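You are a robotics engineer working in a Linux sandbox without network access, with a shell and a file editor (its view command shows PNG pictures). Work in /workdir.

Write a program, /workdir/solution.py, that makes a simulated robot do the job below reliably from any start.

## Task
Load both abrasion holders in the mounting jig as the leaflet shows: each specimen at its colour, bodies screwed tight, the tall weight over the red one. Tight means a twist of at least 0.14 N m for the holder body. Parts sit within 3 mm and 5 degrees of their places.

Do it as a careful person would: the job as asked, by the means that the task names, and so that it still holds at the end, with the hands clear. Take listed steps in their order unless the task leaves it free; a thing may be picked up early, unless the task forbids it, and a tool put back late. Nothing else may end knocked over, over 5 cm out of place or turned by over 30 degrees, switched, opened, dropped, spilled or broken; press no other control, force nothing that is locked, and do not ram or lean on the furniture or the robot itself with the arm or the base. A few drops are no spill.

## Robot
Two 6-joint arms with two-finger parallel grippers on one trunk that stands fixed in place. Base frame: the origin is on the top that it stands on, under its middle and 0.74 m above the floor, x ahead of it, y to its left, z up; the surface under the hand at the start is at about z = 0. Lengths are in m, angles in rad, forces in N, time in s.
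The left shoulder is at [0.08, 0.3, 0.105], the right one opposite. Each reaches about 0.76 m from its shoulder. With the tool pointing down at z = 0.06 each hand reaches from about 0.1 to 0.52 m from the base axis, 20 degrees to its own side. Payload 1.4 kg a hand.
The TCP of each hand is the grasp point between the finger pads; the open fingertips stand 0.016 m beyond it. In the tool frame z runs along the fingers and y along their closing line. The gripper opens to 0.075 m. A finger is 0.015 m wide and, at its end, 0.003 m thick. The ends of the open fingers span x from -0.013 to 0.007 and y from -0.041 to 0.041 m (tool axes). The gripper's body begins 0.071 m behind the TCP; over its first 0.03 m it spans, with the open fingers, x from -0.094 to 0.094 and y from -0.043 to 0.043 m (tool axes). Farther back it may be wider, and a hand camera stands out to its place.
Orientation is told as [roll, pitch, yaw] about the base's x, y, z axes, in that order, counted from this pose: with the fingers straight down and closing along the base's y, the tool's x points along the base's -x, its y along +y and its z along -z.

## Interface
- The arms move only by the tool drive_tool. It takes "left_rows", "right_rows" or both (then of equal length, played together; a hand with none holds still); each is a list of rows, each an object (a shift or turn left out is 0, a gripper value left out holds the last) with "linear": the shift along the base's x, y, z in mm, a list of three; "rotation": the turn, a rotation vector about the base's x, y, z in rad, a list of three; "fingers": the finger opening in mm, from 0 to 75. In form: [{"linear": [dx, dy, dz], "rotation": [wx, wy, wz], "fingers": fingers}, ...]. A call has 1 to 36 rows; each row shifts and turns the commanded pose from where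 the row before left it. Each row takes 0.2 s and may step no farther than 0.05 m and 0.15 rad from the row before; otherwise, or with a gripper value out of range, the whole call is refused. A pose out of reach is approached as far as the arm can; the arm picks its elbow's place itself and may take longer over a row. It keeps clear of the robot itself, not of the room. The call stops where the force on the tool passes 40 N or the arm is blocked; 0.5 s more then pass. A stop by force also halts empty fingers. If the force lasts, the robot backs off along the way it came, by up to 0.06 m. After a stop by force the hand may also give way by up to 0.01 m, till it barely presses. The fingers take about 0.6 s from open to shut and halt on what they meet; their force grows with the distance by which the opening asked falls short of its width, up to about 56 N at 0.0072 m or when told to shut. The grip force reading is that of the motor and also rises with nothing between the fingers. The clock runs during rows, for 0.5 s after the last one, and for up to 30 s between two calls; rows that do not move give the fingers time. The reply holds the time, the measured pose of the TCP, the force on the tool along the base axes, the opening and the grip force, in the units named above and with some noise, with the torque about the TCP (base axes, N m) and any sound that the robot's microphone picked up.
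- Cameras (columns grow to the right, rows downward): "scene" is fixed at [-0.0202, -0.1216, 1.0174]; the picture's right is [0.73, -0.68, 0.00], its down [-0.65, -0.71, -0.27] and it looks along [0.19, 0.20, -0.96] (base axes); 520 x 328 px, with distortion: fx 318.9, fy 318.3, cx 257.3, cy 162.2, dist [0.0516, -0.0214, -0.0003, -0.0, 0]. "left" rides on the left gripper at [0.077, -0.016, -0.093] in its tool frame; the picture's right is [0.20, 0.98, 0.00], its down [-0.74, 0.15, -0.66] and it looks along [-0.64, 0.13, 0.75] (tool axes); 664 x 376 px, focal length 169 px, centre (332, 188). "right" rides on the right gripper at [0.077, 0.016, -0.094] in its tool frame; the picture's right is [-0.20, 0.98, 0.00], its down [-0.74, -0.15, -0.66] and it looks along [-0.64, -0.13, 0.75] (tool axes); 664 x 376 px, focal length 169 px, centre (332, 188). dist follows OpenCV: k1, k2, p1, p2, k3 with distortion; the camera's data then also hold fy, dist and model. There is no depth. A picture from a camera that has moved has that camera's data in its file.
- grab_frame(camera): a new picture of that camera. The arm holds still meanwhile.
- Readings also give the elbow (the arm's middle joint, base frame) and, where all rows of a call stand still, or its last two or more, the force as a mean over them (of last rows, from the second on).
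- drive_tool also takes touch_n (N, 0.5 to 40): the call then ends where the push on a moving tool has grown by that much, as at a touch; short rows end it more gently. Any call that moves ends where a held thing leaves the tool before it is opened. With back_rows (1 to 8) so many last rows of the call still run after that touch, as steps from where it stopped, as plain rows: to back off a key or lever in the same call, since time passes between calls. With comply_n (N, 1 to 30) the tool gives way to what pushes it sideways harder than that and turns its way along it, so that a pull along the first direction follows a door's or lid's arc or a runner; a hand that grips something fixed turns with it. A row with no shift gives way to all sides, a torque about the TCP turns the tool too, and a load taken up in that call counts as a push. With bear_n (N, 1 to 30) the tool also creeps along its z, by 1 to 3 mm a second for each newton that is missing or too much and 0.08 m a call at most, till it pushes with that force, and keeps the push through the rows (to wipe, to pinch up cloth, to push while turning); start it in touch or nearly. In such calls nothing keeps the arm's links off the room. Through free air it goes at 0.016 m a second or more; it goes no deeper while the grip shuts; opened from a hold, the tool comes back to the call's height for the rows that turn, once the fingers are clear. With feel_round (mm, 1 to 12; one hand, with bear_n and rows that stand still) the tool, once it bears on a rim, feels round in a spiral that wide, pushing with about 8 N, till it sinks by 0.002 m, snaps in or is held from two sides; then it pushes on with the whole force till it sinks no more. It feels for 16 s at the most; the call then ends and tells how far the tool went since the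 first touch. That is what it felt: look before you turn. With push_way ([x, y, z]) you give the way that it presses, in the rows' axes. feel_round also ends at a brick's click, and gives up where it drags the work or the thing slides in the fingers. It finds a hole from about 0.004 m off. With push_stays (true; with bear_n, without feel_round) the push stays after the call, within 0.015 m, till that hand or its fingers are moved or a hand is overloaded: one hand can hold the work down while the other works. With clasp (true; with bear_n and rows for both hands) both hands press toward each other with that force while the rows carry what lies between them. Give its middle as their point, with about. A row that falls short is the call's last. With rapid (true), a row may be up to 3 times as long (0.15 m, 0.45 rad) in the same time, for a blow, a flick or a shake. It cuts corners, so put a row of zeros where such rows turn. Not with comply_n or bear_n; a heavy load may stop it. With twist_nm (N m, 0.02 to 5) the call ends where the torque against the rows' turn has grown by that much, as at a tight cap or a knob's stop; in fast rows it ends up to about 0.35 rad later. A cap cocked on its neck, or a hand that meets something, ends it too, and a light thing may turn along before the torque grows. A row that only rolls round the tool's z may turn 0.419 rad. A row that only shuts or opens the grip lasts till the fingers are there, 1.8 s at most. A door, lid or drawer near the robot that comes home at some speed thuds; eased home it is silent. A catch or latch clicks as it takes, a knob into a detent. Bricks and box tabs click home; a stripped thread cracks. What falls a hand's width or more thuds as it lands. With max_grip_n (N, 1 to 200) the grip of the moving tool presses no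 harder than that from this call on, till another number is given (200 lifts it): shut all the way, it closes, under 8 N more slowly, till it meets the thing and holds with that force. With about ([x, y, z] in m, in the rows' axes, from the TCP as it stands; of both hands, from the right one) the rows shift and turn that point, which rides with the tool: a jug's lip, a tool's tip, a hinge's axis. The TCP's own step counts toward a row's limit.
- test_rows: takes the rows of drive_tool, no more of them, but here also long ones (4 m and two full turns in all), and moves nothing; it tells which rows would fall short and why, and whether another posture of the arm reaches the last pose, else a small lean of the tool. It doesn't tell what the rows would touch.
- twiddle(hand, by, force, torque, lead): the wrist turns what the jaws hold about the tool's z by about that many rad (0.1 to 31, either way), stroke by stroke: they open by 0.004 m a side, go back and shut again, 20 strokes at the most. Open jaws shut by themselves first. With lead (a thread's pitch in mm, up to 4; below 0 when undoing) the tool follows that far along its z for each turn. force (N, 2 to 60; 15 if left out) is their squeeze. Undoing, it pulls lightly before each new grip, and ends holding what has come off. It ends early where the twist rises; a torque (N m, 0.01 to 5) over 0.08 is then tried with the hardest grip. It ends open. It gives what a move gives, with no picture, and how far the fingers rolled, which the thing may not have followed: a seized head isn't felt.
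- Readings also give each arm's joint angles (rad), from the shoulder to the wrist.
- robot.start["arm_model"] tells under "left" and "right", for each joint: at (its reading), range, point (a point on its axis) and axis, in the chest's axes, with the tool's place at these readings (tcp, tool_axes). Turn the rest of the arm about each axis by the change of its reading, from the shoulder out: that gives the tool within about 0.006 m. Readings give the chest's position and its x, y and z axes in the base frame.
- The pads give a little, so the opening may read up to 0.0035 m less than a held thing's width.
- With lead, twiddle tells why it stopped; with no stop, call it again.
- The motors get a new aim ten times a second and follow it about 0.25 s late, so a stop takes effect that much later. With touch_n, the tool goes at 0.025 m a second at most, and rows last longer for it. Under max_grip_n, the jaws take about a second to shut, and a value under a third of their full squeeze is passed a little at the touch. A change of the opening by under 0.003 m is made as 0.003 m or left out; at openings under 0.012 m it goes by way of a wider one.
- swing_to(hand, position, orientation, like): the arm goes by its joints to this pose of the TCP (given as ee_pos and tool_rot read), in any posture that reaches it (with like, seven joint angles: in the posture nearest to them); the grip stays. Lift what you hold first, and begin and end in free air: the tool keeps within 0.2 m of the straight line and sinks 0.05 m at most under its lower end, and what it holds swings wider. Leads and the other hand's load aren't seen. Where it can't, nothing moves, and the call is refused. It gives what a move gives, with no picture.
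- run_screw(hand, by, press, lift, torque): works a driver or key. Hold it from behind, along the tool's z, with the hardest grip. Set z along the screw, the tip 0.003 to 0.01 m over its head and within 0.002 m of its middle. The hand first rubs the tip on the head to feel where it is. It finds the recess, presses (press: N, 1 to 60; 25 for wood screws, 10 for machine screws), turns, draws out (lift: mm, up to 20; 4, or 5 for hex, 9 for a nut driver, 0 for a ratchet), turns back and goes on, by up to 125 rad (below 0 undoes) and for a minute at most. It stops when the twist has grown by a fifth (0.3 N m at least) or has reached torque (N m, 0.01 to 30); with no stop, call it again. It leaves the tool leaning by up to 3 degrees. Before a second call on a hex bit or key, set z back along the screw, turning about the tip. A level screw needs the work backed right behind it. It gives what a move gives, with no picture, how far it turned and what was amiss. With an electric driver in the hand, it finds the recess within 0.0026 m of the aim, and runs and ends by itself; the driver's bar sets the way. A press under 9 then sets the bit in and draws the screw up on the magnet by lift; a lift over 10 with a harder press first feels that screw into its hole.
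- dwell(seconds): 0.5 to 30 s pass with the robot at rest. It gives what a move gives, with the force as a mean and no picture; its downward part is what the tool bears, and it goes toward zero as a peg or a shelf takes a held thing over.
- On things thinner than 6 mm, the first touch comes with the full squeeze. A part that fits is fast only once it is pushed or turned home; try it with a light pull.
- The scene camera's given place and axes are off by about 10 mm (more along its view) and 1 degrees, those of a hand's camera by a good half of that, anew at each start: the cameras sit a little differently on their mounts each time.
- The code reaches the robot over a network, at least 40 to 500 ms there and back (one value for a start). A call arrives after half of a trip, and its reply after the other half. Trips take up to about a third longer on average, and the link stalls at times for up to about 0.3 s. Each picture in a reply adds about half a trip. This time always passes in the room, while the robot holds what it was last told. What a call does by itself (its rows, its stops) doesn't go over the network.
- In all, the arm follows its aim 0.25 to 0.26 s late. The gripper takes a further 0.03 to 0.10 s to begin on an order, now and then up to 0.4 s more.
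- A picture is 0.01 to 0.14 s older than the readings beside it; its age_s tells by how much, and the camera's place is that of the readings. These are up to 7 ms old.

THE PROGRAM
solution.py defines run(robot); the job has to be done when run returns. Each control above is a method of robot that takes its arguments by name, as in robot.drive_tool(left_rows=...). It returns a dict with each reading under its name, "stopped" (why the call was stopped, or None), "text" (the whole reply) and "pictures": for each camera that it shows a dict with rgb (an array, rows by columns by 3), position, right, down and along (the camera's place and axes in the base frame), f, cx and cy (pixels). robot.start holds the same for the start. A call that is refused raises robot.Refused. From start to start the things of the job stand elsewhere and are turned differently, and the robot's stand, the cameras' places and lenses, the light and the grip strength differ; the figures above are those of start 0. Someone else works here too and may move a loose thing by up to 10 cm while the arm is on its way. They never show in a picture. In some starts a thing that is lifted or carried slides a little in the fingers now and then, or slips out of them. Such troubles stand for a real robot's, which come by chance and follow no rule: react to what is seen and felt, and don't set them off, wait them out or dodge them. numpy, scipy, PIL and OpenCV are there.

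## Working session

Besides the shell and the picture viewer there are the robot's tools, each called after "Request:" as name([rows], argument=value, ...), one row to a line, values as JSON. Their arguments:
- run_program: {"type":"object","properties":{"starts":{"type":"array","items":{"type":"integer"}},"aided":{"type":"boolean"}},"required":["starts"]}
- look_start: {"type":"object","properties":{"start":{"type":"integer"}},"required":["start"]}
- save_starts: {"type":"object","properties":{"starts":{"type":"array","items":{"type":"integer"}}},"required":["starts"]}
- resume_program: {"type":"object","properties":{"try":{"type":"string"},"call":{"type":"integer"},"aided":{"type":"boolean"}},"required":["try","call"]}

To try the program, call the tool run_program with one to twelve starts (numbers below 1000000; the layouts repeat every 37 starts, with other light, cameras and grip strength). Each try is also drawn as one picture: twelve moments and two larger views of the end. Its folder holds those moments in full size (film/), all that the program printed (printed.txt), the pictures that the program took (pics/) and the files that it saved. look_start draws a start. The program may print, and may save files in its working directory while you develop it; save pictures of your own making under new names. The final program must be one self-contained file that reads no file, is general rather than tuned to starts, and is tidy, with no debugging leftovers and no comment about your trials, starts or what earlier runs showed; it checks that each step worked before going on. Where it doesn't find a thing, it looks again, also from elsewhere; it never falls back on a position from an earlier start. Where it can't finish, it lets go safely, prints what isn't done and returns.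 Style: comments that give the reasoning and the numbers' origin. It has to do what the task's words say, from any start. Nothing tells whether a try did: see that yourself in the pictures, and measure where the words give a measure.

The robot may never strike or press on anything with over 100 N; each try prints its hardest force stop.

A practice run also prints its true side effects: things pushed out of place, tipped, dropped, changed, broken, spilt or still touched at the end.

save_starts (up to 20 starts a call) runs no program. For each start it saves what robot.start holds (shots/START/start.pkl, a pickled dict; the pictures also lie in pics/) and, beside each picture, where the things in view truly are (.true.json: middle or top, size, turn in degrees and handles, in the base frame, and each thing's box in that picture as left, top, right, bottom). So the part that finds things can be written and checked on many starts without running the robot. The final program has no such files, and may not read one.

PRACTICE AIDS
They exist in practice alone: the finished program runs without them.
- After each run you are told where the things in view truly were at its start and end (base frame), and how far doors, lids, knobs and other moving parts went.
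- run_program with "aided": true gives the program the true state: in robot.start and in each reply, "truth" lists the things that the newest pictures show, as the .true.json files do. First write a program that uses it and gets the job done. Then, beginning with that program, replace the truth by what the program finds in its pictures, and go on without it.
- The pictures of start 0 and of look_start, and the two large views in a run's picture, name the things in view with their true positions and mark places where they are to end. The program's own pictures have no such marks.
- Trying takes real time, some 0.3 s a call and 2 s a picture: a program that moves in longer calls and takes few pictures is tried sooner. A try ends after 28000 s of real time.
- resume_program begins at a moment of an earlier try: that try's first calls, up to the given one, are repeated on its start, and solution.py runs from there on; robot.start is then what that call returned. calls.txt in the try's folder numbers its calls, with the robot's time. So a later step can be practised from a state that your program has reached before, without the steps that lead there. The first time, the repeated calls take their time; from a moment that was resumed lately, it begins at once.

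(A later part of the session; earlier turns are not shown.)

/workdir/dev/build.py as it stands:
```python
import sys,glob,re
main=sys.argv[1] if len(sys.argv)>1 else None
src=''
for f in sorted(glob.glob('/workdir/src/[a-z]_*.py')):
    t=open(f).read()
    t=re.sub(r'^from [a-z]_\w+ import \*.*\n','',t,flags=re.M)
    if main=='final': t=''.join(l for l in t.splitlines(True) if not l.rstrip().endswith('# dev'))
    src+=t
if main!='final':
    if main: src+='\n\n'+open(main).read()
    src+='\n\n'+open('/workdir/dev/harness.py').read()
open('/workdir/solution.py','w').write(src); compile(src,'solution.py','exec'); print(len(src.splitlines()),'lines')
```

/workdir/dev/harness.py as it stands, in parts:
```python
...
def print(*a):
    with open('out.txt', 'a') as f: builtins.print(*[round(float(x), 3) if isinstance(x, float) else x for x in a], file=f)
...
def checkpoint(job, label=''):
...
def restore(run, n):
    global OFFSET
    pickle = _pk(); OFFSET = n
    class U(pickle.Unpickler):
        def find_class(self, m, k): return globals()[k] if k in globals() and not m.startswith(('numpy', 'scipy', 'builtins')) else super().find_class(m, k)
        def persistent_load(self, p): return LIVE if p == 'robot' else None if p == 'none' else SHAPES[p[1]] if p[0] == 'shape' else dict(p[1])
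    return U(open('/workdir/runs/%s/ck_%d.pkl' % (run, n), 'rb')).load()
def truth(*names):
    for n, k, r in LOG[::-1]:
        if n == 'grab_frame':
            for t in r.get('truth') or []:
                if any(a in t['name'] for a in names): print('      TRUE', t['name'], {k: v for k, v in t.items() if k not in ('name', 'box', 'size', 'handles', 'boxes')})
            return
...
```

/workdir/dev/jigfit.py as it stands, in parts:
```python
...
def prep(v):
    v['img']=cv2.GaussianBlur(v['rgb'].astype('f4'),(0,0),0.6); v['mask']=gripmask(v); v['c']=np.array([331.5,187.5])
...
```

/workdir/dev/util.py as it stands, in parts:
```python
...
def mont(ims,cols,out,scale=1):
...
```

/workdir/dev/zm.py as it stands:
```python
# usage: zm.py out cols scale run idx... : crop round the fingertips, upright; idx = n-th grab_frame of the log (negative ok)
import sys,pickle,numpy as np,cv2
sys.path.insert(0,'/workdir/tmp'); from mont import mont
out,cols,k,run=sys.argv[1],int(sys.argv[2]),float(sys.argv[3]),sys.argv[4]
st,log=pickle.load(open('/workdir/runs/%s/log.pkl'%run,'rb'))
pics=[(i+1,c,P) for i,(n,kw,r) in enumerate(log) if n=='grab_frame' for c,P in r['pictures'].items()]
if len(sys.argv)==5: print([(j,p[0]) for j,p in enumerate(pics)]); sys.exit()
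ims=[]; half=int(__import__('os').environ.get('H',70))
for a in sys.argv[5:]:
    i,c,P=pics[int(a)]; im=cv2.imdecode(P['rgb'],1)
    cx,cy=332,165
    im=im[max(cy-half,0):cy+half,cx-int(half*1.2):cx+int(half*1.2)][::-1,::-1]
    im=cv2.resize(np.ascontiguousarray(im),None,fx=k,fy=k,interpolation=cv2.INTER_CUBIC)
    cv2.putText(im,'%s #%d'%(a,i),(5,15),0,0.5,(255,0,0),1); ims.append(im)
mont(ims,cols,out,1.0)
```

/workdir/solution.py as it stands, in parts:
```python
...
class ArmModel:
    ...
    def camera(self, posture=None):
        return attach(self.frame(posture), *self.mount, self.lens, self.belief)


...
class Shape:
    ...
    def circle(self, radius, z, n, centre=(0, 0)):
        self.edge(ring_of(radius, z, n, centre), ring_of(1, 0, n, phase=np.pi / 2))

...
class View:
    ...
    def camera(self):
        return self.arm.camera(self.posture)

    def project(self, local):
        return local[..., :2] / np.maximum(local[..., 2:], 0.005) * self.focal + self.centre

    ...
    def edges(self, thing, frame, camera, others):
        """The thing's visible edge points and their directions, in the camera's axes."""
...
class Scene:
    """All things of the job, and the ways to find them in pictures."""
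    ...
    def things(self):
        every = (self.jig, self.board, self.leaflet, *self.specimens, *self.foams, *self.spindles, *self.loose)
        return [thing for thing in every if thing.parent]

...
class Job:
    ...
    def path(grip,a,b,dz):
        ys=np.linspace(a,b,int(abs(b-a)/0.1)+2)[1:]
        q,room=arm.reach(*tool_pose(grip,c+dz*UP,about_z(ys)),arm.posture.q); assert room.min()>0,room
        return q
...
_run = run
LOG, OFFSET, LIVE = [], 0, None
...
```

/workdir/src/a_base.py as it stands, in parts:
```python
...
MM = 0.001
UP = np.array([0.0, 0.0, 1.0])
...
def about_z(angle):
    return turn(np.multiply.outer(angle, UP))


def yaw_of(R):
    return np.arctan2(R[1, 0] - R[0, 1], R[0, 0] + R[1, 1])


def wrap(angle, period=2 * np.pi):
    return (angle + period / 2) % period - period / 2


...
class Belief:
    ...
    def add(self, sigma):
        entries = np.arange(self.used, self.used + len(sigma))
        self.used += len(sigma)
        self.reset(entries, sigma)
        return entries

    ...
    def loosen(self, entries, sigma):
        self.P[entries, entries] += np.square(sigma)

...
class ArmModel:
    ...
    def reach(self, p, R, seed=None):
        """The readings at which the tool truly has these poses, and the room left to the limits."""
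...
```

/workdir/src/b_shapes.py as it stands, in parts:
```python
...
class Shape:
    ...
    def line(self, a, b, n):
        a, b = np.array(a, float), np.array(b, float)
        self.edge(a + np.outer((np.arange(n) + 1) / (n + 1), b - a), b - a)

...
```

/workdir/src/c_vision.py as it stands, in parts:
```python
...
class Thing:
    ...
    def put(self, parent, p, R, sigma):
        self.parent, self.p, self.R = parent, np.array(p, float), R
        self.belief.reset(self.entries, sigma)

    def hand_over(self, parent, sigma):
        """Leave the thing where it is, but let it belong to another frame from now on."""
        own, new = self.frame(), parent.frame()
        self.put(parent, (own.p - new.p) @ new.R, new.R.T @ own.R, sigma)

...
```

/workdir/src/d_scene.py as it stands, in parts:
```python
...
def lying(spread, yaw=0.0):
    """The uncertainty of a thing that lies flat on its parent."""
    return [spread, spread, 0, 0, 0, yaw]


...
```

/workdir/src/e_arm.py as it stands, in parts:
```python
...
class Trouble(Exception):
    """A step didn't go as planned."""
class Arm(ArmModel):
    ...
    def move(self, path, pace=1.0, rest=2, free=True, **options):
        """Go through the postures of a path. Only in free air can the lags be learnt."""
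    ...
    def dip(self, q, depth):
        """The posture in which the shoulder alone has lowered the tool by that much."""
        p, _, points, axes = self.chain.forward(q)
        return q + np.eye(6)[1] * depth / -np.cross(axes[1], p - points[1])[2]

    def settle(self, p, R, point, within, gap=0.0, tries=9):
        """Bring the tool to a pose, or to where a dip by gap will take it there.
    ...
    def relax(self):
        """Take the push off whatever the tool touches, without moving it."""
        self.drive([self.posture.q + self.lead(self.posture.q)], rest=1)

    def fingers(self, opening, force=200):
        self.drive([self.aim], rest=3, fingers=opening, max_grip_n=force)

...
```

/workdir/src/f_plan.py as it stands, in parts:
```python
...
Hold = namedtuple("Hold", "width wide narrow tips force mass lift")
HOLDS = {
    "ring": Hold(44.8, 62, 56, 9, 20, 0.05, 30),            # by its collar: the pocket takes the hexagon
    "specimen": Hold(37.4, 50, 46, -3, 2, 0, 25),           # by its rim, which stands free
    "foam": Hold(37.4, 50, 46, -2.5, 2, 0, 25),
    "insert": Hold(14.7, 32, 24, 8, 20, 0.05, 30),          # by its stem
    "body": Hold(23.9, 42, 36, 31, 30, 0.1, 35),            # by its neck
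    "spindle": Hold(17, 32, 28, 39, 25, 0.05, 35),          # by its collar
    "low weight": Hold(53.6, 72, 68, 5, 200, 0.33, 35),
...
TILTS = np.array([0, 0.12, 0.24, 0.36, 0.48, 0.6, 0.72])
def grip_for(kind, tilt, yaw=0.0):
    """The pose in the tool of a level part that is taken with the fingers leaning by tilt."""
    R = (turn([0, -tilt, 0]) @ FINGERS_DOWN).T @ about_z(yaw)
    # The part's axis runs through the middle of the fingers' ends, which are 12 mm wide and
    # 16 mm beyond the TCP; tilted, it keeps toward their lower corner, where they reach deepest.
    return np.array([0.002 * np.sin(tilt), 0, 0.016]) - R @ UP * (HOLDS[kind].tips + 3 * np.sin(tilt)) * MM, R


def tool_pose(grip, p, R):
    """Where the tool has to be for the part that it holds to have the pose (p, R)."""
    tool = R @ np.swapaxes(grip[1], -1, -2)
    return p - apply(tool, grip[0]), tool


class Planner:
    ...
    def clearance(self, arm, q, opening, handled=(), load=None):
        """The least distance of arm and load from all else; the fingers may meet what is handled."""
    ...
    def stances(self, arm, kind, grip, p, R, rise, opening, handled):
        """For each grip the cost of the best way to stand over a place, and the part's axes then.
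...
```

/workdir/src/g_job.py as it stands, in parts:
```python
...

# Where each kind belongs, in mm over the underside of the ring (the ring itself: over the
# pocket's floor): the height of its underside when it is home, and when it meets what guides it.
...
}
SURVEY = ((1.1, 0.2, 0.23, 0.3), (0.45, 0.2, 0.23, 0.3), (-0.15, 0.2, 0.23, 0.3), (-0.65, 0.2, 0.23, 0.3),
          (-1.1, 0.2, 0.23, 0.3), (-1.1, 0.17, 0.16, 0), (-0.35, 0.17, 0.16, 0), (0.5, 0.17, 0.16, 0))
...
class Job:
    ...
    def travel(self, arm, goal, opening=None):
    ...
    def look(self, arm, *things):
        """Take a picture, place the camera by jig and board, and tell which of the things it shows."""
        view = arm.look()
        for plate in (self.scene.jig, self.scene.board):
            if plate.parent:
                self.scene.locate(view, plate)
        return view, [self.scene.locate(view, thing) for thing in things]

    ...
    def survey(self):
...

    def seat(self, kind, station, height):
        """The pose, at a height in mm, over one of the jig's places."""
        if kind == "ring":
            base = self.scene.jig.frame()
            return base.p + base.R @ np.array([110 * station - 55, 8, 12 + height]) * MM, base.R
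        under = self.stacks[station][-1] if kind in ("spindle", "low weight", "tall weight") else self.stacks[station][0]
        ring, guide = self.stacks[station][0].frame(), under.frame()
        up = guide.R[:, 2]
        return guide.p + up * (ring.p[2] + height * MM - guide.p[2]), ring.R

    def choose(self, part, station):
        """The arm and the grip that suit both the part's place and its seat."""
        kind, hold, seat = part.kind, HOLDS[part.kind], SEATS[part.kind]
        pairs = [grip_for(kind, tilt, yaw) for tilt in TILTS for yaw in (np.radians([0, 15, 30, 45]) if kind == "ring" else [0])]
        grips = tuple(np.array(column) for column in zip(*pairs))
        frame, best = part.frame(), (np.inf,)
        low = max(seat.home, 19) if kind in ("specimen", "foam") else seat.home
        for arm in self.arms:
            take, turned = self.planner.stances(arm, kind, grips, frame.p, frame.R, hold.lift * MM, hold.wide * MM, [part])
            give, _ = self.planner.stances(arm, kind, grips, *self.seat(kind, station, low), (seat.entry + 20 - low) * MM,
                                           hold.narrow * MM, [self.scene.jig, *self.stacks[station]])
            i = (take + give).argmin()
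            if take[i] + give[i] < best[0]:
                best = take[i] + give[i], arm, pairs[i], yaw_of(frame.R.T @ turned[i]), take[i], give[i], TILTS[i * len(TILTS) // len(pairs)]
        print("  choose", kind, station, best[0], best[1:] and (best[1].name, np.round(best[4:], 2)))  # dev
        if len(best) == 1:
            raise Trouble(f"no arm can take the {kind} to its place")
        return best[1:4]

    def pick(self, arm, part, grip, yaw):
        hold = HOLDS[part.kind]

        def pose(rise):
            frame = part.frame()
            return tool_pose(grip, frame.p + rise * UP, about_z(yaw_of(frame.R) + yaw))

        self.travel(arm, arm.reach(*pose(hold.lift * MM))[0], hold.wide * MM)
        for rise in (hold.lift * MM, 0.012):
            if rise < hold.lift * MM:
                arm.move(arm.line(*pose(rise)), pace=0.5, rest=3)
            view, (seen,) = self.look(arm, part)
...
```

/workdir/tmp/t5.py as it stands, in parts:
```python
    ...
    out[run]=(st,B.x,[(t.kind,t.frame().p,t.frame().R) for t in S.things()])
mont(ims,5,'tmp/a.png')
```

```bash
cd /workdir && cut -c1-220 runs/017_start0/out.txt
```

```text
start yaw -130 h 8.48 [ 0.5 -0.2] F [-2.7, 3.6, -2.5] T [-0.02, -0.03, 0.0] lag [ 4. -4.  3. -7.  1. -0.] [(109.0, 0, [0.29, 0.055, 0.045], [0.021, 0.069])] [-152.0] 
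      settle left [ 0.7  1.3  2.3  1.6 -1.3  8.2]
      settle left [ 0.3 -0.2  1.4  3.5  1.5 42.6]
turn yaw -21 F [0.3, -2.4, -0.4] T [0.17, -0.05, 0.27] lag [  4. -12.   4.   1.   9. -35.] 56.0 {}
    yaw -21 h 8.71 [ 0.5 -0.2] F [0.3, -2.4, -0.4] T [0.17, -0.05, 0.27] lag [  5.  -9.   0.   3.   9. -35.] [(105.0, 1, [0.29, 0.055, 0.045], [0.02, 0.07])] [-152.0] 
turn yaw -26 F [-0.3, 0.3, -0.4] T [0.09, -0.06, 0.32] lag [  4.  -6.  -3.   6.  10. -46.] 55.8 {}
    yaw -26 h 8.75 [ 0.5 -0.2] F [-0.3, 0.3, -0.4] T [0.09, -0.06, 0.32] lag [  5.  -5.  -5.   8.  11. -47.] [(100.0, 1, [0.29, 0.056, 0.045], [0.02, 0.07])] [-152.0] 
turn yaw -32 F [-2.1, 0.9, 0.3] T [0.01, 0.0, 0.37] lag [  6.  -3.  -8.  11.  14. -45.] 55.9 {}
turn yaw -33 F [-4.4, 2.7, 0.0] T [0.08, -0.04, 1.02] lag [  16.   -2.   -9.    8.   14. -114.] 56.2 {}
    yaw -33 h 8.75 [ 0.5 -0.2] F [-4.4, 2.7, 0.0] T [0.08, -0.04, 1.02] lag [  16.   -0.  -11.   11.   15. -114.] [(95.0, 1, [0.29, 0.056, 0.045], [0.02, 0.07])] [-152.0] 
open yaw -33 h 8.72 [ 0.5 -0.2] F [1.0, -3.2, -0.2] T [-0.01, 0.01, 0.05] lag [ 2.  1. -2.  5.  2. -8.] [(95.0, 0, [0.29, 0.055, 0.045], [0.021, 0.069])] [-152.0] 
```

```bash
cd /workdir
python - <<'EOF'
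f='/workdir/src/g_job.py'; t=open(f).read()
a=t.index("# Where each kind belongs"); b=t.index("SURVEY =")
t=t[:a]+'''# Where each kind belongs, in mm over the pocket's floor: the height of its underside when it is
# home, when it meets what guides it, and when it may be let go; and how well (mm) it is aimed.
Seat = namedtuple("Seat", "home entry release aim")
SEATS = {
    "ring": Seat(0, 5, 2, 0.7),
    "specimen": Seat(2, 18, 20.5, 0.6),
    "foam": Seat(4, 17.5, 20, 0.6),
    "insert": Seat(7, 15, 12.5, 0.5),
    "body": Seat(11.4, 14, 12.5, 0.5),
    "spindle": Seat(27, 55, 35, 0.6),
    "low weight": Seat(81, 120, 84, 0.8),
    "tall weight": Seat(81, 120, 84, 0.8),
}
DISCS = ("specimen", "foam")
'''+t[b:]
a=t.index("    def seat(self")
t=t[:a]+'''    def seat(self, kind, station, height):
        """The pose, at a height in mm, on the axis of what guides that kind to its place."""
        jig, stack = self.scene.jig.frame(), self.stacks[station]
        floor = jig.p + jig.R @ POCKETS[station]
        if kind == "ring":
            return floor + height * MM * UP, jig.R
        guide = self.guide(kind, station).frame()
        return guide.p + guide.R[:, 2] * (floor[2] + height * MM - guide.p[2]), jig.R

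    def guide(self, kind, station):
        stack = self.stacks[station]
        return stack[0] if kind in (*DISCS, "insert", "body") else stack[-1] if stack else self.scene.jig

    def height(self, part, station):
        """How high (mm) the part is over its station's floor."""
        return (part.frame().p - self.seat("ring", station, 0)[0])[2] / MM

    def delivery(self, arm, kind, grips, station):
        seat = SEATS[kind]
        low = min(seat.entry, seat.release) - 1
        return self.planner.stances(arm, kind, grips, *self.seat(kind, station, low), (seat.entry + 16 - low) * MM,
                                    HOLDS[kind].narrow * MM, [self.scene.jig, *self.stacks[station]])

    def choose(self, part, station):
        """The arm and the grip that suit both the part's place and its seat."""
        kind, hold = part.kind, HOLDS[part.kind]
        pairs = [grip_for(kind, tilt, yaw) for tilt in TILTS for yaw in (np.radians([0, 15, 30, 45]) if kind == "ring" else [0])]
        grips = tuple(np.array(column) for column in zip(*pairs))
        frame, best = part.frame(), (np.inf,)
        for arm in self.arms:
            take, turned = self.planner.stances(arm, kind, grips, frame.p, about_z(yaw_of(frame.R)), hold.lift * MM,
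                                                hold.wide * MM, [part, self.scene.jig, *self.stacks[station]])
            give, _ = self.delivery(arm, kind, grips, station)
            i = (take + give).argmin()
            if take[i] + give[i] < best[0]:
                best = take[i] + give[i], arm, pairs[i], yaw_of(turned[i]) - yaw_of(frame.R), take[i], give[i], TILTS[i * len(TILTS) // len(pairs)]
        print("  choose", kind, station, best[0], best[1:] and (best[1].name, np.round(best[4:], 2)))  # dev
        if len(best) == 1:
            raise Trouble(f"no arm can take the {kind} to its place")
        return best[1:4]

    def pick(self, arm, part, grip, yaw):
        hold = HOLDS[part.kind]

        def pose(rise):
            frame = part.frame()
            gripped = frame.p + (frame.R[:, 2] - UP) * hold.tips * MM
            return tool_pose(grip, gripped + rise * UP, about_z(yaw_of(frame.R) + yaw))

        self.travel(arm, arm.reach(*pose(hold.lift * MM))[0], hold.wide * MM)
        for rise in (hold.lift * MM, 0.012):
            if rise < hold.lift * MM:
                arm.move(arm.line(*pose(rise)), pace=0.5, rest=3)
            view, (seen,) = self.look(arm, part)
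            if not seen:
                raise Trouble(f"the {part.kind} isn't where it was")
        arm.move(arm.line(*pose(0.002)), pace=0.4, rest=3)
        arm.settle(*pose(0), part.frame().p + UP * hold.tips * MM, (0.0012, 0.0014, 0.03, 0.06))
        self.look(arm, part)
        arm.fingers(0, hold.force)
        print("   gripped", part.kind, arm.posture.opening, arm.reply[arm.name + "_finger_force"])  # dev
        if abs(arm.posture.opening - hold.width * MM) > 0.005:
            arm.fingers(hold.wide * MM)
            raise Trouble(f"the fingers didn't close on the {part.kind}")
        self.take_hold(arm, part)
        self.lift(arm, hold.lift * MM)
        self.look(arm, part)

    def lift(self, arm, rise):
        tool = arm.frame()
        arm.move(arm.line(tool.p + rise * UP, tool.R), pace=0.5, rest=3)

    def take_hold(self, arm, part):
        part.hand_over(arm, [0.001, 0.0003, 0.001, 0.008, 0.02, 0.03 * (part.kind == "ring")])
        # Closing has brought the gripped place to the middle between the fingers.
        part.p[1] -= (part.p + part.R @ UP * (HOLDS[part.kind].tips + 4) * MM)[1]
        arm.held = part
        arm.posture = arm.posture._replace(payload=HOLDS[part.kind].mass)

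    def in_hand(self, arm):
        tool, own = arm.frame(), arm.held.frame()
        return (own.p - tool.p) @ tool.R, tool.R.T @ own.R

    def place(self, arm, station):
        part, stack = arm.held, self.stacks[station]
        kind, hold, seat = part.kind, HOLDS[part.kind], SEATS[part.kind]
        guide = self.guide(kind, station)
        cost, turned = self.delivery(arm, kind, tuple(g[None] for g in self.in_hand(arm)), station)
        if np.isinf(cost[0]):
            raise Trouble(f"the {kind} can't be brought to its place as it is held")
        yaw = yaw_of(turned[0]) - yaw_of(self.scene.jig.frame().R)

        def pose(height):
            p, R = self.seat(kind, station, height)
            return tool_pose(self.in_hand(arm), p, about_z(yaw_of(R) + yaw))

        def report(label):  # dev
            print("   ", label, kind, self.height(part, station), (part.frame().p - self.seat(kind, station, self.height(part, station))[0])[:2] / MM, part.frame().R[:2, 2], arm.reply[arm.name + "_wrist_force"])  # dev

        self.travel(arm, arm.reach(*pose(seat.entry + 16))[0])
        self.look(arm, part, *stack[:1], *stack[4:])
        for _ in range(4):
            arm.move([arm.dip(arm.reach(*pose(seat.entry), arm.posture.q)[0], -0.007)], pace=0.4, rest=3)
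            for _ in range(4):
                self.look(arm, part)
                within = (seat.aim * MM, 0.003, 0.025, 0.025 if kind == "ring" else 0.2)
                if arm.settle(*pose(seat.entry), self.seat(kind, station, seat.entry)[0], within, gap=0.006)[0]:
                    break
            inside = seat.release if kind in DISCS else max(seat.release, seat.entry - 3)
            for _ in range(3):
                arm.move([arm.dip(arm.posture.q, (self.height(part, station) - inside + 2.5) * MM)], pace=0.15, rest=3, free=False)
                report("dipped")  # dev
                if self.height(part, station) < inside:
                    break
            else:
                continue
            break
        else:
            raise Trouble(f"the {kind} doesn't go into its place")
        for _ in range(3):
            if self.height(part, station) > seat.release:
                arm.move(arm.line(*pose(seat.release - 4)), pace=0.25, rest=3, free=False)
                report("lowered")  # dev
        self.look(arm, part)
        report("seen")  # dev
        arm.posture = arm.posture._replace(payload=0.0)
        arm.relax()
        arm.fingers(hold.narrow * MM)
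        arm.held = None
        p, R = self.seat(kind, station, seat.home)
        under = guide.frame()
        part.put(guide, (p - under.p) @ under.R, np.eye(3), [0.001, 0.001, 0.002, 0.04, 0.04, 0.05 * (kind == "ring")])
        stack.append(part)
        self.lift(arm, 0.02 if kind != "spindle" else 0.01)
        if kind != "ring":
            self.belief.loosen(stack[0].entries, lying(0.0005, 0.02))
        self.look(arm, *dict.fromkeys([stack[0], part]))
        report("placed")  # dev

    def stroke(self, arm, station):
        """The grip on the body's skirt, and the yaws between which the arm can turn it farthest."""
        yaws = np.arange(0, 4 * np.pi, np.pi / 24)
        at, best = self.stacks[station][-1].frame().p, (0,)
        for tilt in TILTS[:5]:
            grip = grip_for("skirt", tilt)
            q, room = arm.reach(*tool_pose(grip, at, about_z(yaws)))
            able = (room > 0.08) & (q[:, 2] > 0.5)
            able &= self.planner.clearance(arm, q, HOLDS["skirt"].wide * MM, [self.scene.jig, *self.stacks[station]]) > 0.005
            ends = np.flatnonzero(np.diff(np.r_[0, able, 0])).reshape(-1, 2) - [0, 1]
            for low, high in yaws[ends]:
                length = min(high - low, 3.3)
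                if length - 3 * tilt > best[0]:
                    best = length - 3 * tilt, grip, (low + high + length) / 2, (low + high - length) / 2
        if len(best) == 1:
            raise Trouble(f"the {arm.name} arm has no room to turn the body")
        print("   stroke", best[0], best[2:])  # dev
        return best[1:]

    def screw(self, arm, station):
        """Turn the body by its skirt, stroke by stroke, until the thread's end stops it."""
        ring, body = self.stacks[station][0], self.stacks[station][-1]
        skirt = HOLDS["skirt"]
        grip, first, last = self.stroke(arm, station)

        def pose(yaw, rise=0.0):
            return tool_pose(grip, body.frame().p + rise * UP, about_z(yaw))

        def arc(start, end, rise=0.0):
            return arm.reach(*pose(np.linspace(start, end, int(abs(end - start) / 0.1) + 2)[1:], rise))[0]

        arm.fingers(skirt.wide * MM)
        self.travel(arm, arm.reach(*pose(first, 0.025))[0], skirt.wide * MM)
        self.look(arm, body)
        arm.move(arm.line(*pose(first, 0.002)), pace=0.4, rest=3)
        twists, turned, step = [], 0.0, 0.3
        while turned < 6 * np.pi:
            arm.settle(*pose(first), body.frame().p, (0.0015, 0.002, 0.03, 0.1))
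            arm.fingers(0, skirt.force)
            yaw = first + wrap(yaw_of(arm.frame().R @ grip[1]) - first)
            while yaw - step > last - 0.1 and max(twists, default=0) < 0.5:
                arm.move(arc(yaw, yaw - step, -0.003), rest=0, free=False)
                yaw, turned = yaw - step, turned + step
                twists.append(arm.reply[arm.name + "_ft_torque"][2])
                step = 0.04 if twists[-1] > np.median(twists[:20]) + 0.08 else 0.3
            arm.relax()
            arm.fingers(skirt.wide * MM)
            self.belief.loosen(ring.entries, lying(0.0005, 0.02))
            self.belief.loosen(body.entries, [0, 0, 0.001, 0, 0, 0])
            self.look(arm, body)
            print("    turned", turned, self.height(body, station), np.round(twists[-12:], 2))  # dev
            if max(twists) >= 0.5:
                break
            arm.move(arc(yaw, first), rest=3)
        else:
            raise Trouble("the body doesn't get tight")
        self.lift(arm, 0.03)

    def load(self, part, station):
        arm, grip, yaw = self.choose(part, station)
        self.pick(arm, part, grip, yaw)
        self.place(arm, station)
        if part.kind == "body":
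            self.screw(arm, station)


def run(robot):
    job = Job(robot)
    job.survey()
'''
t=t.replace("DISCS = (","POCKETS = np.array([[-55, 8, 12], [55, 8, 12]]) * MM\nDISCS = (")
open(f,'w').write(t)
f='/workdir/src/f_plan.py'; t=open(f).read()
t=t.replace('''    "spindle": Hold''','''    "skirt": Hold(55.2, 70, 70, 4, 40, 0, 25),               # the body again, for turning it
    "spindle": Hold''')
open(f,'w').write(t)
f='/workdir/src/d_scene.py'; t=open(f).read()
t=t.replace("else 25\n","else 15 if thing.kind in (\"specimen\", \"foam\") else 25\n")
open(f,'w').write(t)
EOF
cat > tmp/m1.py <<'EOF'
VERBOSE=True
def run(robot):
    job=restore('012_start0',235); S=job.scene
    for kind in('insert','body','spindle','weight'):
        parts={'specimen':S.specimens,'foam':S.foams,'spindle':S.spindles,'weight':S.loose[-2:]}.get(kind) or sorted([p for p in S.loose if p.kind==kind],key=lambda p:-p.frame().p[1])
        for s in(0,1):
            checkpoint(job,(kind,s)); job.load(parts[s],s); truth(kind)
    checkpoint(job,'end')
EOF
python dev/build.py tmp/m1.py
```

```text
1572 lines
```

Request:
resume_program(try="012_start0", call=235, aided=true)

```text
start 0: the program ran to its end; ended at 567 s after 136 calls; force stops 0; side effects: none; picture: runs/018_start0/film.png
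truly, at the start (base frame, m): blue specimen disc middle [0.353, 0.408, 0.021], turned -91.0 degrees; foam disc middle [0.413, 0.407, 0.022], turned -91.0 degrees; holder insert middle [0.186, -0.195, 0.01], turned 155.0 degrees; holder spindle middle [0.35, 0.286, 0.058], turned -91.0 degrees; low loading weight middle [0.38, -0.102, 0.01], turned -99.0 degrees; holder ring middle [0.145, 0.185, 0.008], turned -128.0 degrees; red specimen disc middle [0.352, 0.348, 0.021], turned -91.0 degrees; foam disc middle [0.412, 0.347, 0.022], turned -91.0 degrees; holder insert middle [0.144, 0.032, 0.01], turned 72.0 degrees; holder spindle middle [0.41, 0.285, 0.058], turned -91.0 degrees; tall loading weight middle [0.294, -0.097, 0.016], turned -47.0 degrees; holder body middle [0.17, -0.076, 0.024], turned -55.0 degrees; holder body middle [0.369, 0.017, 0.024], turned 97.0 degrees; specimen board middle [0.382, 0.347, 0.017], turned -91.0 degrees; leaflet middle [0.579, 0.11, 0.133], turned -90.0 degrees
truly, at the end (base frame, m): holder ring middle [0.29, 0.165, 0.02], turned 88.0 degrees; holder insert middle [0.289, 0.056, 0.029], turned -171.0 degrees; low loading weight middle [0.38, -0.102, 0.01], turned -99.0 degrees; holder ring middle [0.29, 0.055, 0.02], turned -150.0 degrees; tall loading weight middle [0.294, -0.097, 0.016], turned -47.0 degrees; holder body middle [0.17, -0.076, 0.024], turned -55.0 degrees; holder body middle [0.29, 0.165, 0.047], turned -76.0 degrees; specimen board middle [0.382, 0.347, 0.017], turned -91.0 degrees; leaflet middle [0.579, 0.11, 0.133], turned -90.0 degrees
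^^^^^^^^^^^^^^^^^^^^^^^^^^^^^^^^^^^^^^^^^^^^^
  File "solution.py", line 1023, in settle
    raise Trouble(f"the {self.name} arm can't reach there")
<run_path>.Trouble: the left arm can't reach there

calls 136 pictures 33 real 261s cpu 7s
```

```bash
cd /workdir && grep -v "fit [jb]o\|fit jig\|settle" runs/018_start0/out.txt | cut -c1-170
```

```text
== ck 235 ('insert', 0)
  choose insert 0 0.654 ('left', array([0.65, 0.  , 0.  ]))
      fit insert 0.49 106 0.4 True
      fit insert 0.45 101 1.2 True
      fit insert 0.36 88 0.5 True
   gripped insert 0.014 16.2
      fit insert 0.52 62 3.2 True
      fit insert 0.52 61 2.0 True
      fit ring 0.45 76 0.9 True
      fit insert 0.52 61 1.2 True
      fit insert 0.53 62 1.1 True
    dipped insert 12.782 [-0.708  0.232] [ 0.007 -0.003] [-2.2, 1.5, 3.7]
    dipped insert 12.782 [-0.708  0.232] [ 0.007 -0.003] [-2.5, 1.4, 4.6]
    dipped insert 12.782 [-0.708  0.232] [ 0.007 -0.003] [-3.1, 1.5, 4.4]
      fit insert 0.55 62 0.7 True
    dipped insert 12.659 [-0.378  0.306] [ 0.009 -0.004] [-3.7, 3.9, -0.4]
    dipped insert 12.441 [-0.409  0.198] [ 0.01  -0.006] [-3.4, 2.9, 0.5]
      fit insert 0.41 39 1.0 True
    seen insert 12.484 [-0.411  0.068] [ 0.012 -0.005] [-3.4, 2.9, 0.5]
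      fit ring 0.47 92 1.2 True
      fit insert 0.32 71 3.7 True
    placed insert 12.133 [ 1.312 -1.136] [-0.024 -0.011] [0.2, 0.0, -3.8]
      TRUE holder insert {'centre': [0.186, -0.195, 0.01], 'yaw': 155.0, 'tilt': 0, 'foot_top_z': [0.0, 0.02]}
      TRUE holder insert {'centre': [0.291, 0.164, 0.029], 'yaw': 122.0, 'tilt': 3, 'foot_top_z': [0.018, 0.04]}
== ck 264 ('insert', 1)
  choose insert 1 1.066 ('left', array([0.95, 0.12, 0.24]))
      fit insert 0.56 101 0.9 True
      fit insert 0.52 95 4.2 True
      fit insert 0.47 87 2.2 True
   gripped insert 0.014 16.6
      fit insert 0.51 65 2.0 True
      fit insert 0.42 65 1.3 True
      fit ring 0.39 90 0.7 True
      fit insert 0.43 65 0.9 True
      fit insert 0.40 64 0.5 True
      fit insert 0.38 64 0.6 True
      fit insert 0.39 64 0.4 True
    dipped insert 11.146 [-0.204  0.231] [ 0.02  -0.029] [-1.7, 0.7, 1.0]
      fit insert 0.38 39 0.6 True
    seen insert 10.98 [-0.181 -0.362] [ 0.019 -0.027] [-1.7, 0.7, 1.0]
      fit ring 0.38 113 1.2 True
      fit insert 0.53 67 1.4 True
    placed insert 5.317 [ 0.479 -0.474] [-0.018  0.   ] [-1.5, -1.4, -3.1]
      TRUE holder insert {'centre': [0.289, 0.056, 0.029], 'yaw': -171.0, 'tilt': 0, 'foot_top_z': [0.019, 0.039]}
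      TRUE holder insert {'centre': [0.291, 0.164, 0.029], 'yaw': 122.0, 'tilt': 3, 'foot_top_z': [0.018, 0.04]}
== ck 324 ('body', 0)
  choose body 0 0.058 ('left', array([0.03, 0.03, 0.12]))
   gripped body 0.023 27.8
      fit ring 0.45 30 0.9 True
    dipped body 11.393 [0.165 0.117] [ 0.007 -0.004] [-1.7, 0.6, 0.9]
    seen body 11.047 [ 0.465 -0.082] [ 0.006 -0.003] [-1.7, 0.6, 0.9]
    placed body 10.748 [0.273 0.002] [ 0.014 -0.002] [0.2, -0.6, -3.3]
   stroke 3.3 (np.float64(7.4095865315812866), np.float64(4.109586531581288))
    turned 3.3 10.772 [0.12 0.11 0.04 0.09 0.12 0.1  0.11 0.09 0.07 0.13 0.06]
Traceback (most recent call last):
  File "solution.py", line 1568, in run
    _run(LIVE)
    ~~~~^^^^^^
  File "solution.py", line 1508, in run
    checkpoint(job,(kind,s)); job.load(parts[s],s); truth(kind)
                              ~~~~~~~~^^^^^^^^^^^^
  File "solution.py", line 1494, in load
    self.screw(arm, station)
    ~~~~~~~~~~^^^^^^^^^^^^^^
  File "solution.py", line 1468, in screw
    raise Trouble(f"the {self.name} arm can't reach there")
<run_path>.Trouble: the left arm can't reach there
```

```bash
cd /workdir && cat > dev/replay.py <<'EOF'
"""replay(run, hook, source): run a logged try offline. hook(G, view, thing, good, n) is called after each locate."""
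import sys,os,pickle,types,numpy as np,cv2
sys.path[:0]=['/workdir/tmp']; from mont import mont
np.set_printoptions(precision=3,suppress=True,linewidth=200)
class End(BaseException): pass
def load(run):
    st,log=pickle.load(open('/workdir/runs/%s/log.pkl'%run,'rb')); return fat(st),log
def fat(r):
    r=dict(r)
    if r.get('pictures'): r['pictures']={c:{**P,'rgb':cv2.imdecode(P['rgb'],1)} for c,P in r['pictures'].items()}
    return r
def module(source):
    m=types.ModuleType('sol'); sys.modules['sol']=m; exec(compile(open(source).read(),source,'exec'),m.__dict__); return m
def replay(run,hook=None,source=None,prep=None,quiet=True):
    st,log=load(run); G=module(source or '/workdir/runs/%s/solution.py'%run); G.N=0
    class R:
        start=st
        class Refused(Exception): pass
        def __getattr__(s,name):
            def call(**k):
                if G.N>=len(log) or log[G.N][0]!=name: raise End('log ends at %d'%G.N)
                r=log[G.N][2]; G.N+=1
                if isinstance(r,str): raise R.Refused(r)
                G.LAST=r=fat(r); G.LOG.append((name,k,r)); return r
            return call
    if hook:
        old=G.Scene.locate
        def locate(s,view,thing,*a,**k):
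            good=old(s,view,thing,*a,**k); G.SCENE=s; hook(G,view,thing,good,G.N); return good
        G.Scene.locate=locate
    G.checkpoint=lambda job,*a: setattr(G,'JOB',job); G.print=(lambda *a:None) if quiet else print
    if prep: prep(G)
    G.LIVE=R()
    try: G._run(G.LIVE)
    except End as e: print(e)
    except Exception as e: print('ended with',repr(e))
    return G
def crop(v,things,others=(),half=40,k=5,gam=0.7,label='',draw=True):
    t=things[0]; c=v.camera(); f=t.frame(v.posture); mid=f.p+f.R@(t.shape.corners.max(0)+t.shape.corners.min(0))/2
    u=v.project((mid-c.p)@c.R).clip(0,v.size-1).astype(int)
    im=np.pad((255*(v.image.clip(0,255)/255)**gam).astype('u1'),((half,half),(half,half),(0,0)))[u[1]:u[1]+2*half,u[0]:u[0]+2*half]
    im=cv2.resize(im,None,fx=k,fy=k,interpolation=cv2.INTER_CUBIC)
    for t,col in zip(things if draw else [],[(255,0,255),(0,255,255),(255,255,0),(0,255,0)]*4):
        P,_=v.edges(t,t.frame(v.posture),c,others)
        for p in v.project(P)-u+half: cv2.circle(im,tuple(np.round(((p+.5)*k-.5)*16).astype(int)),20,col,-1,cv2.LINE_AA,4)
    im=np.ascontiguousarray(im[::-1,::-1]); cv2.putText(im,label,(3,14),0,0.45,(255,0,0),1,cv2.LINE_AA); return im
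EOF
cat > tmp/r.py <<'EOF'
import sys; sys.path.insert(0,'/workdir/dev'); from replay import *
ims=[]
def hook(G,v,t,good,n):
    if t.kind=='insert' and len(ims)<12:
        f=t.frame(); tr=[(x['centre'],x['tilt']) for x in G.LAST['truth'] if 'insert' in x['name'] and np.linalg.norm(np.subtract(x['centre'],f.p))<0.04]
        print(n,(f.p+f.R[:,2]*0.01)*1000,tr); ims.append(crop(v,[t],G.SCENE.things(),36,5,label=str(n)))
replay('018_start0',hook); mont(ims,4,'tmp/a.png',1.0)
EOF
python tmp/r.py
```

```text
2 [142.74   34.466  10.   ] [([0.144, 0.032, 0.01], 0)]
4 [142.702  34.551  10.   ] [([0.144, 0.032, 0.01], 0)]
7 [142.698  34.61   10.   ] [([0.144, 0.032, 0.01], 0)]
10 [143.72   32.701  38.909] [([0.144, 0.032, 0.041], 0)]
12 [285.846 172.883  49.868] [([0.288, 0.168, 0.053], 0)]
14 [287.514 171.156  46.667] [([0.289, 0.166, 0.049], 3)]
17 [286.269 170.461  42.474] [([0.288, 0.165, 0.045], 2)]
22 [287.17  170.126  44.557] [([0.289, 0.165, 0.048], 2)]
25 [285.143 171.369  34.483] [([0.287, 0.166, 0.038], 1)]
29 [286.54  169.873  34.129] [([0.291, 0.164, 0.029], 3)]
31 [ 189.863 -192.269   10.   ] [([0.186, -0.195, 0.01], 0)]
33 [ 190.288 -193.076   10.   ] [([0.186, -0.195, 0.01], 0)]
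ended with Trouble("the left arm can't reach there")
```

View /workdir/tmp/a.png

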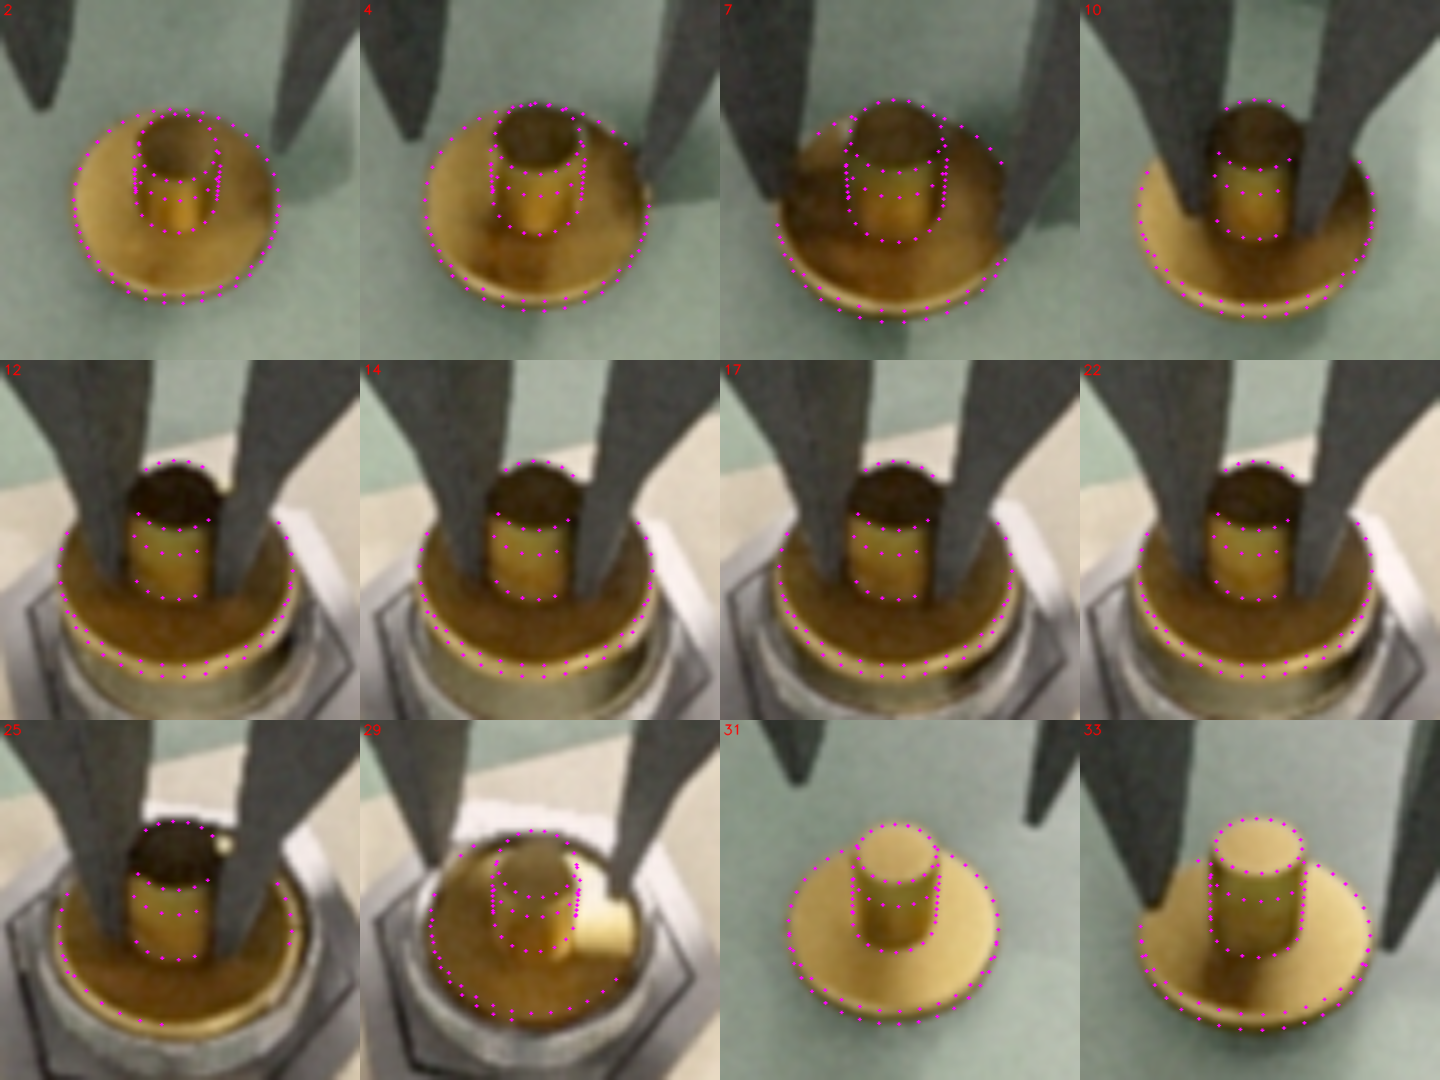

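```bash
cd /workdir
cat dev/ba.py; python - <<'EOF'
import pickle,json,glob
S={}
for f in glob.glob('/workdir/shots/*/pics/*.true.json')+glob.glob('/workdir/shots/*/*.true.json'):
    d=json.load(open(f)); d=d if isinstance(d,list) else d.get('things',d)
    for t in d:
        if isinstance(t,dict): S.setdefault(t['name'],set()).add(tuple(t['size']))
for k,v in S.items(): print(k,sorted(v)[:4],len(v))
EOF
```

```text
"""batch adjustment of shape sizes; scenes = [(B, views, things_of_view(v))]"""
from tools import *
import b_shapes
def measure(v,t,others,reach):
    c=v.camera(); f=t.frame(v.posture); eye=(c.p-f.p)@f.R; P,W=t.shape.edges_from(eye); n=len(P)
    keep=~t.shape.hides(P,eye,-0.0002); X=P@f.R.T+f.p; keep&=v.visible(X,others,t,c); i=np.flatnonzero(keep)
    if len(i)<15: return None
    L=(X[i]-c.p)@c.R; N=v.normals(L,W[i]@f.R.T@c.R); miss,w=v.offsets(v.project(L),N,reach)
    w=w*min(1,60/len(i))/0.35**2/(1+(miss/(0.35*reach))**2)*(v.agreement(L[None],N,0.8)[0]>0.1)
    pull=(np.c_[N,-(N*L[:,:2]).sum(1)/L[:,2]]*v.focal/L[:,2:])@c.R.T
    return i,miss,w,pull,X[i],f,c,eye,P
def adjust(scenes,D,free,iters=(2,1.5,1.25,1.25),sig=1.5,show=True):
    D0=dict(D); m=len(free)
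    for reach in iters:
        S=make_shapes(D); SHAPES.update(S); dS=[make_shapes({**D,k:D[k]+0.01}) for k in free]
        H=np.eye(m)/sig**2; g=np.array([D0[k]-D[k] for k in free])/sig**2; back=[]; stat={}
        for B,V,P0 in scenes:
            n=B.SIZE; Hs=np.zeros((n+m,n+m)); gs=np.zeros(n+m); vb=[]
            for v in V:
                a=v.arm; B.x[a.drift]=v.drift; Hv=np.zeros((n+m+6*len(v.use),)*2); gv=np.zeros(len(Hv)); loc=list(a.drift)
                for t in v.all+v.hand: t.shape=S[t.kind]
                for t in v.use:
                    r=measure(v,t,v.all,reach)
                    if r is None: continue
                    i,miss,w,pull,X,f,c,eye,P=r; A=np.zeros((len(i),len(Hv))); A[:,:n]=np.c_[pull,np.cross(X,pull)]@(f.J-c.J)
                    for j,s in enumerate(dS):
                        P2=s[t.kind].edges_from(eye)[0]
                        if P2.shape==P.shape: A[:,n+j]=(((P2-P)[i]@f.R.T)*pull).sum(1)/0.01
                    Hv+=A.T@(A*w[:,None]); gv+=A.T@(w*miss); stat.setdefault(str(t.kind),[]).append(np.abs(miss[w>0.3*w.max()]))
                Hv=Hv[:n+m,:n+m]; gv=gv[:n+m]
                Hl=np.linalg.inv(Hv[np.ix_(loc,loc)]+np.diag(1/a.DRIFT**2)); gl=gv[loc]-v.drift/a.DRIFT**2; C=Hv[:,loc].copy(); C[loc]=0
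                Hv[loc]=0; Hv[:,loc]=0; gv[loc]=0
                Hs+=Hv-C@Hl@C.T; gs+=gv-C@Hl@gl; vb.append((v,Hl,gl,C))
            act=np.flatnonzero(np.diag(P0)>0); p0=np.diag(P0)[act]; sh=np.arange(n,n+m)
            Hi=np.linalg.inv(Hs[np.ix_(act,act)]+np.diag(1/p0)); ga=gs[act]-B.x[act]/p0; C=Hs[np.ix_(act,sh)]
            H+=Hs[n:,n:]-C.T@Hi@C; g+=gs[n:]-C.T@Hi@ga; back.append((B,act,Hi,ga,C,vb))
        d=np.linalg.solve(H,g)
        for k,x in zip(free,d): D[k]+=x
        for B,act,Hi,ga,C,vb in back:
            dx=np.zeros(B.SIZE+m); dx[act]=Hi@(ga-C@d); dx[B.SIZE:]=d; B.x+=dx[:B.SIZE]
            for v,Hl,gl,Cv in vb: v.drift=v.drift+Hl@(gl-Cv.T@dx)
    SHAPES.update(make_shapes(D))
    if show:
        sd=np.sqrt(np.diag(np.linalg.inv(H))); print(', '.join('%s=%.2f(%.2f)'%(k,D[k],s) for k,s in zip(free,sd)))
        print({k:(len(x),round(float(np.median(np.concatenate(x))),2)) for k,x in stat.items()})
def track(B,V,things,far=0.3):
    P0=B.P.copy()
    for i,v in enumerate(V):
        a=v.arm; B.reset(a.drift,a.DRIFT); v.use=[]; v.all=list(things)
        for f in v.hand[:2]:
            r=v.fit(f)
            if r.quality>0.4 and v.posture.opening>0.015 and (i%4==0 or v.posture.opening<0.07): v.accept(r); v.use.append(f)
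        for t in things:
            d=np.linalg.norm(t.frame().p-v.camera().p)
            if d>(far if t.kind not in('jig','board') else 0.5): continue
            r=v.fit(t,things)
            if r.quality>{'jig':0.45,'board':0.35,'spindle':0.15}.get(t.kind,0.25) and r.points>(100 if t.kind in('jig','board') else 20): v.accept(r); v.use.append(t)
        v.drift=B.x[a.drift].copy()
    return B,V,P0
holder ring [(0.05, 0.058, 0.016)] 1
blue specimen disc [(0.038, 0.038, 0.002)] 1
foam disc [(0.038, 0.038, 0.003)] 1
holder insert [(0.038, 0.038, 0.02)] 1
holder spindle [(0.018, 0.018, 0.095)] 1
low loading weight [(0.054, 0.051, 0.02)] 1
red specimen disc [(0.038, 0.038, 0.002)] 1
tall loading weight [(0.054, 0.051, 0.031)] 1
holder body [(0.055, 0.055, 0.048)] 1
specimen board [(0.18, 0.12, 0.034)] 1
leaflet [(0.42, 0.193, 0.265)] 1
```

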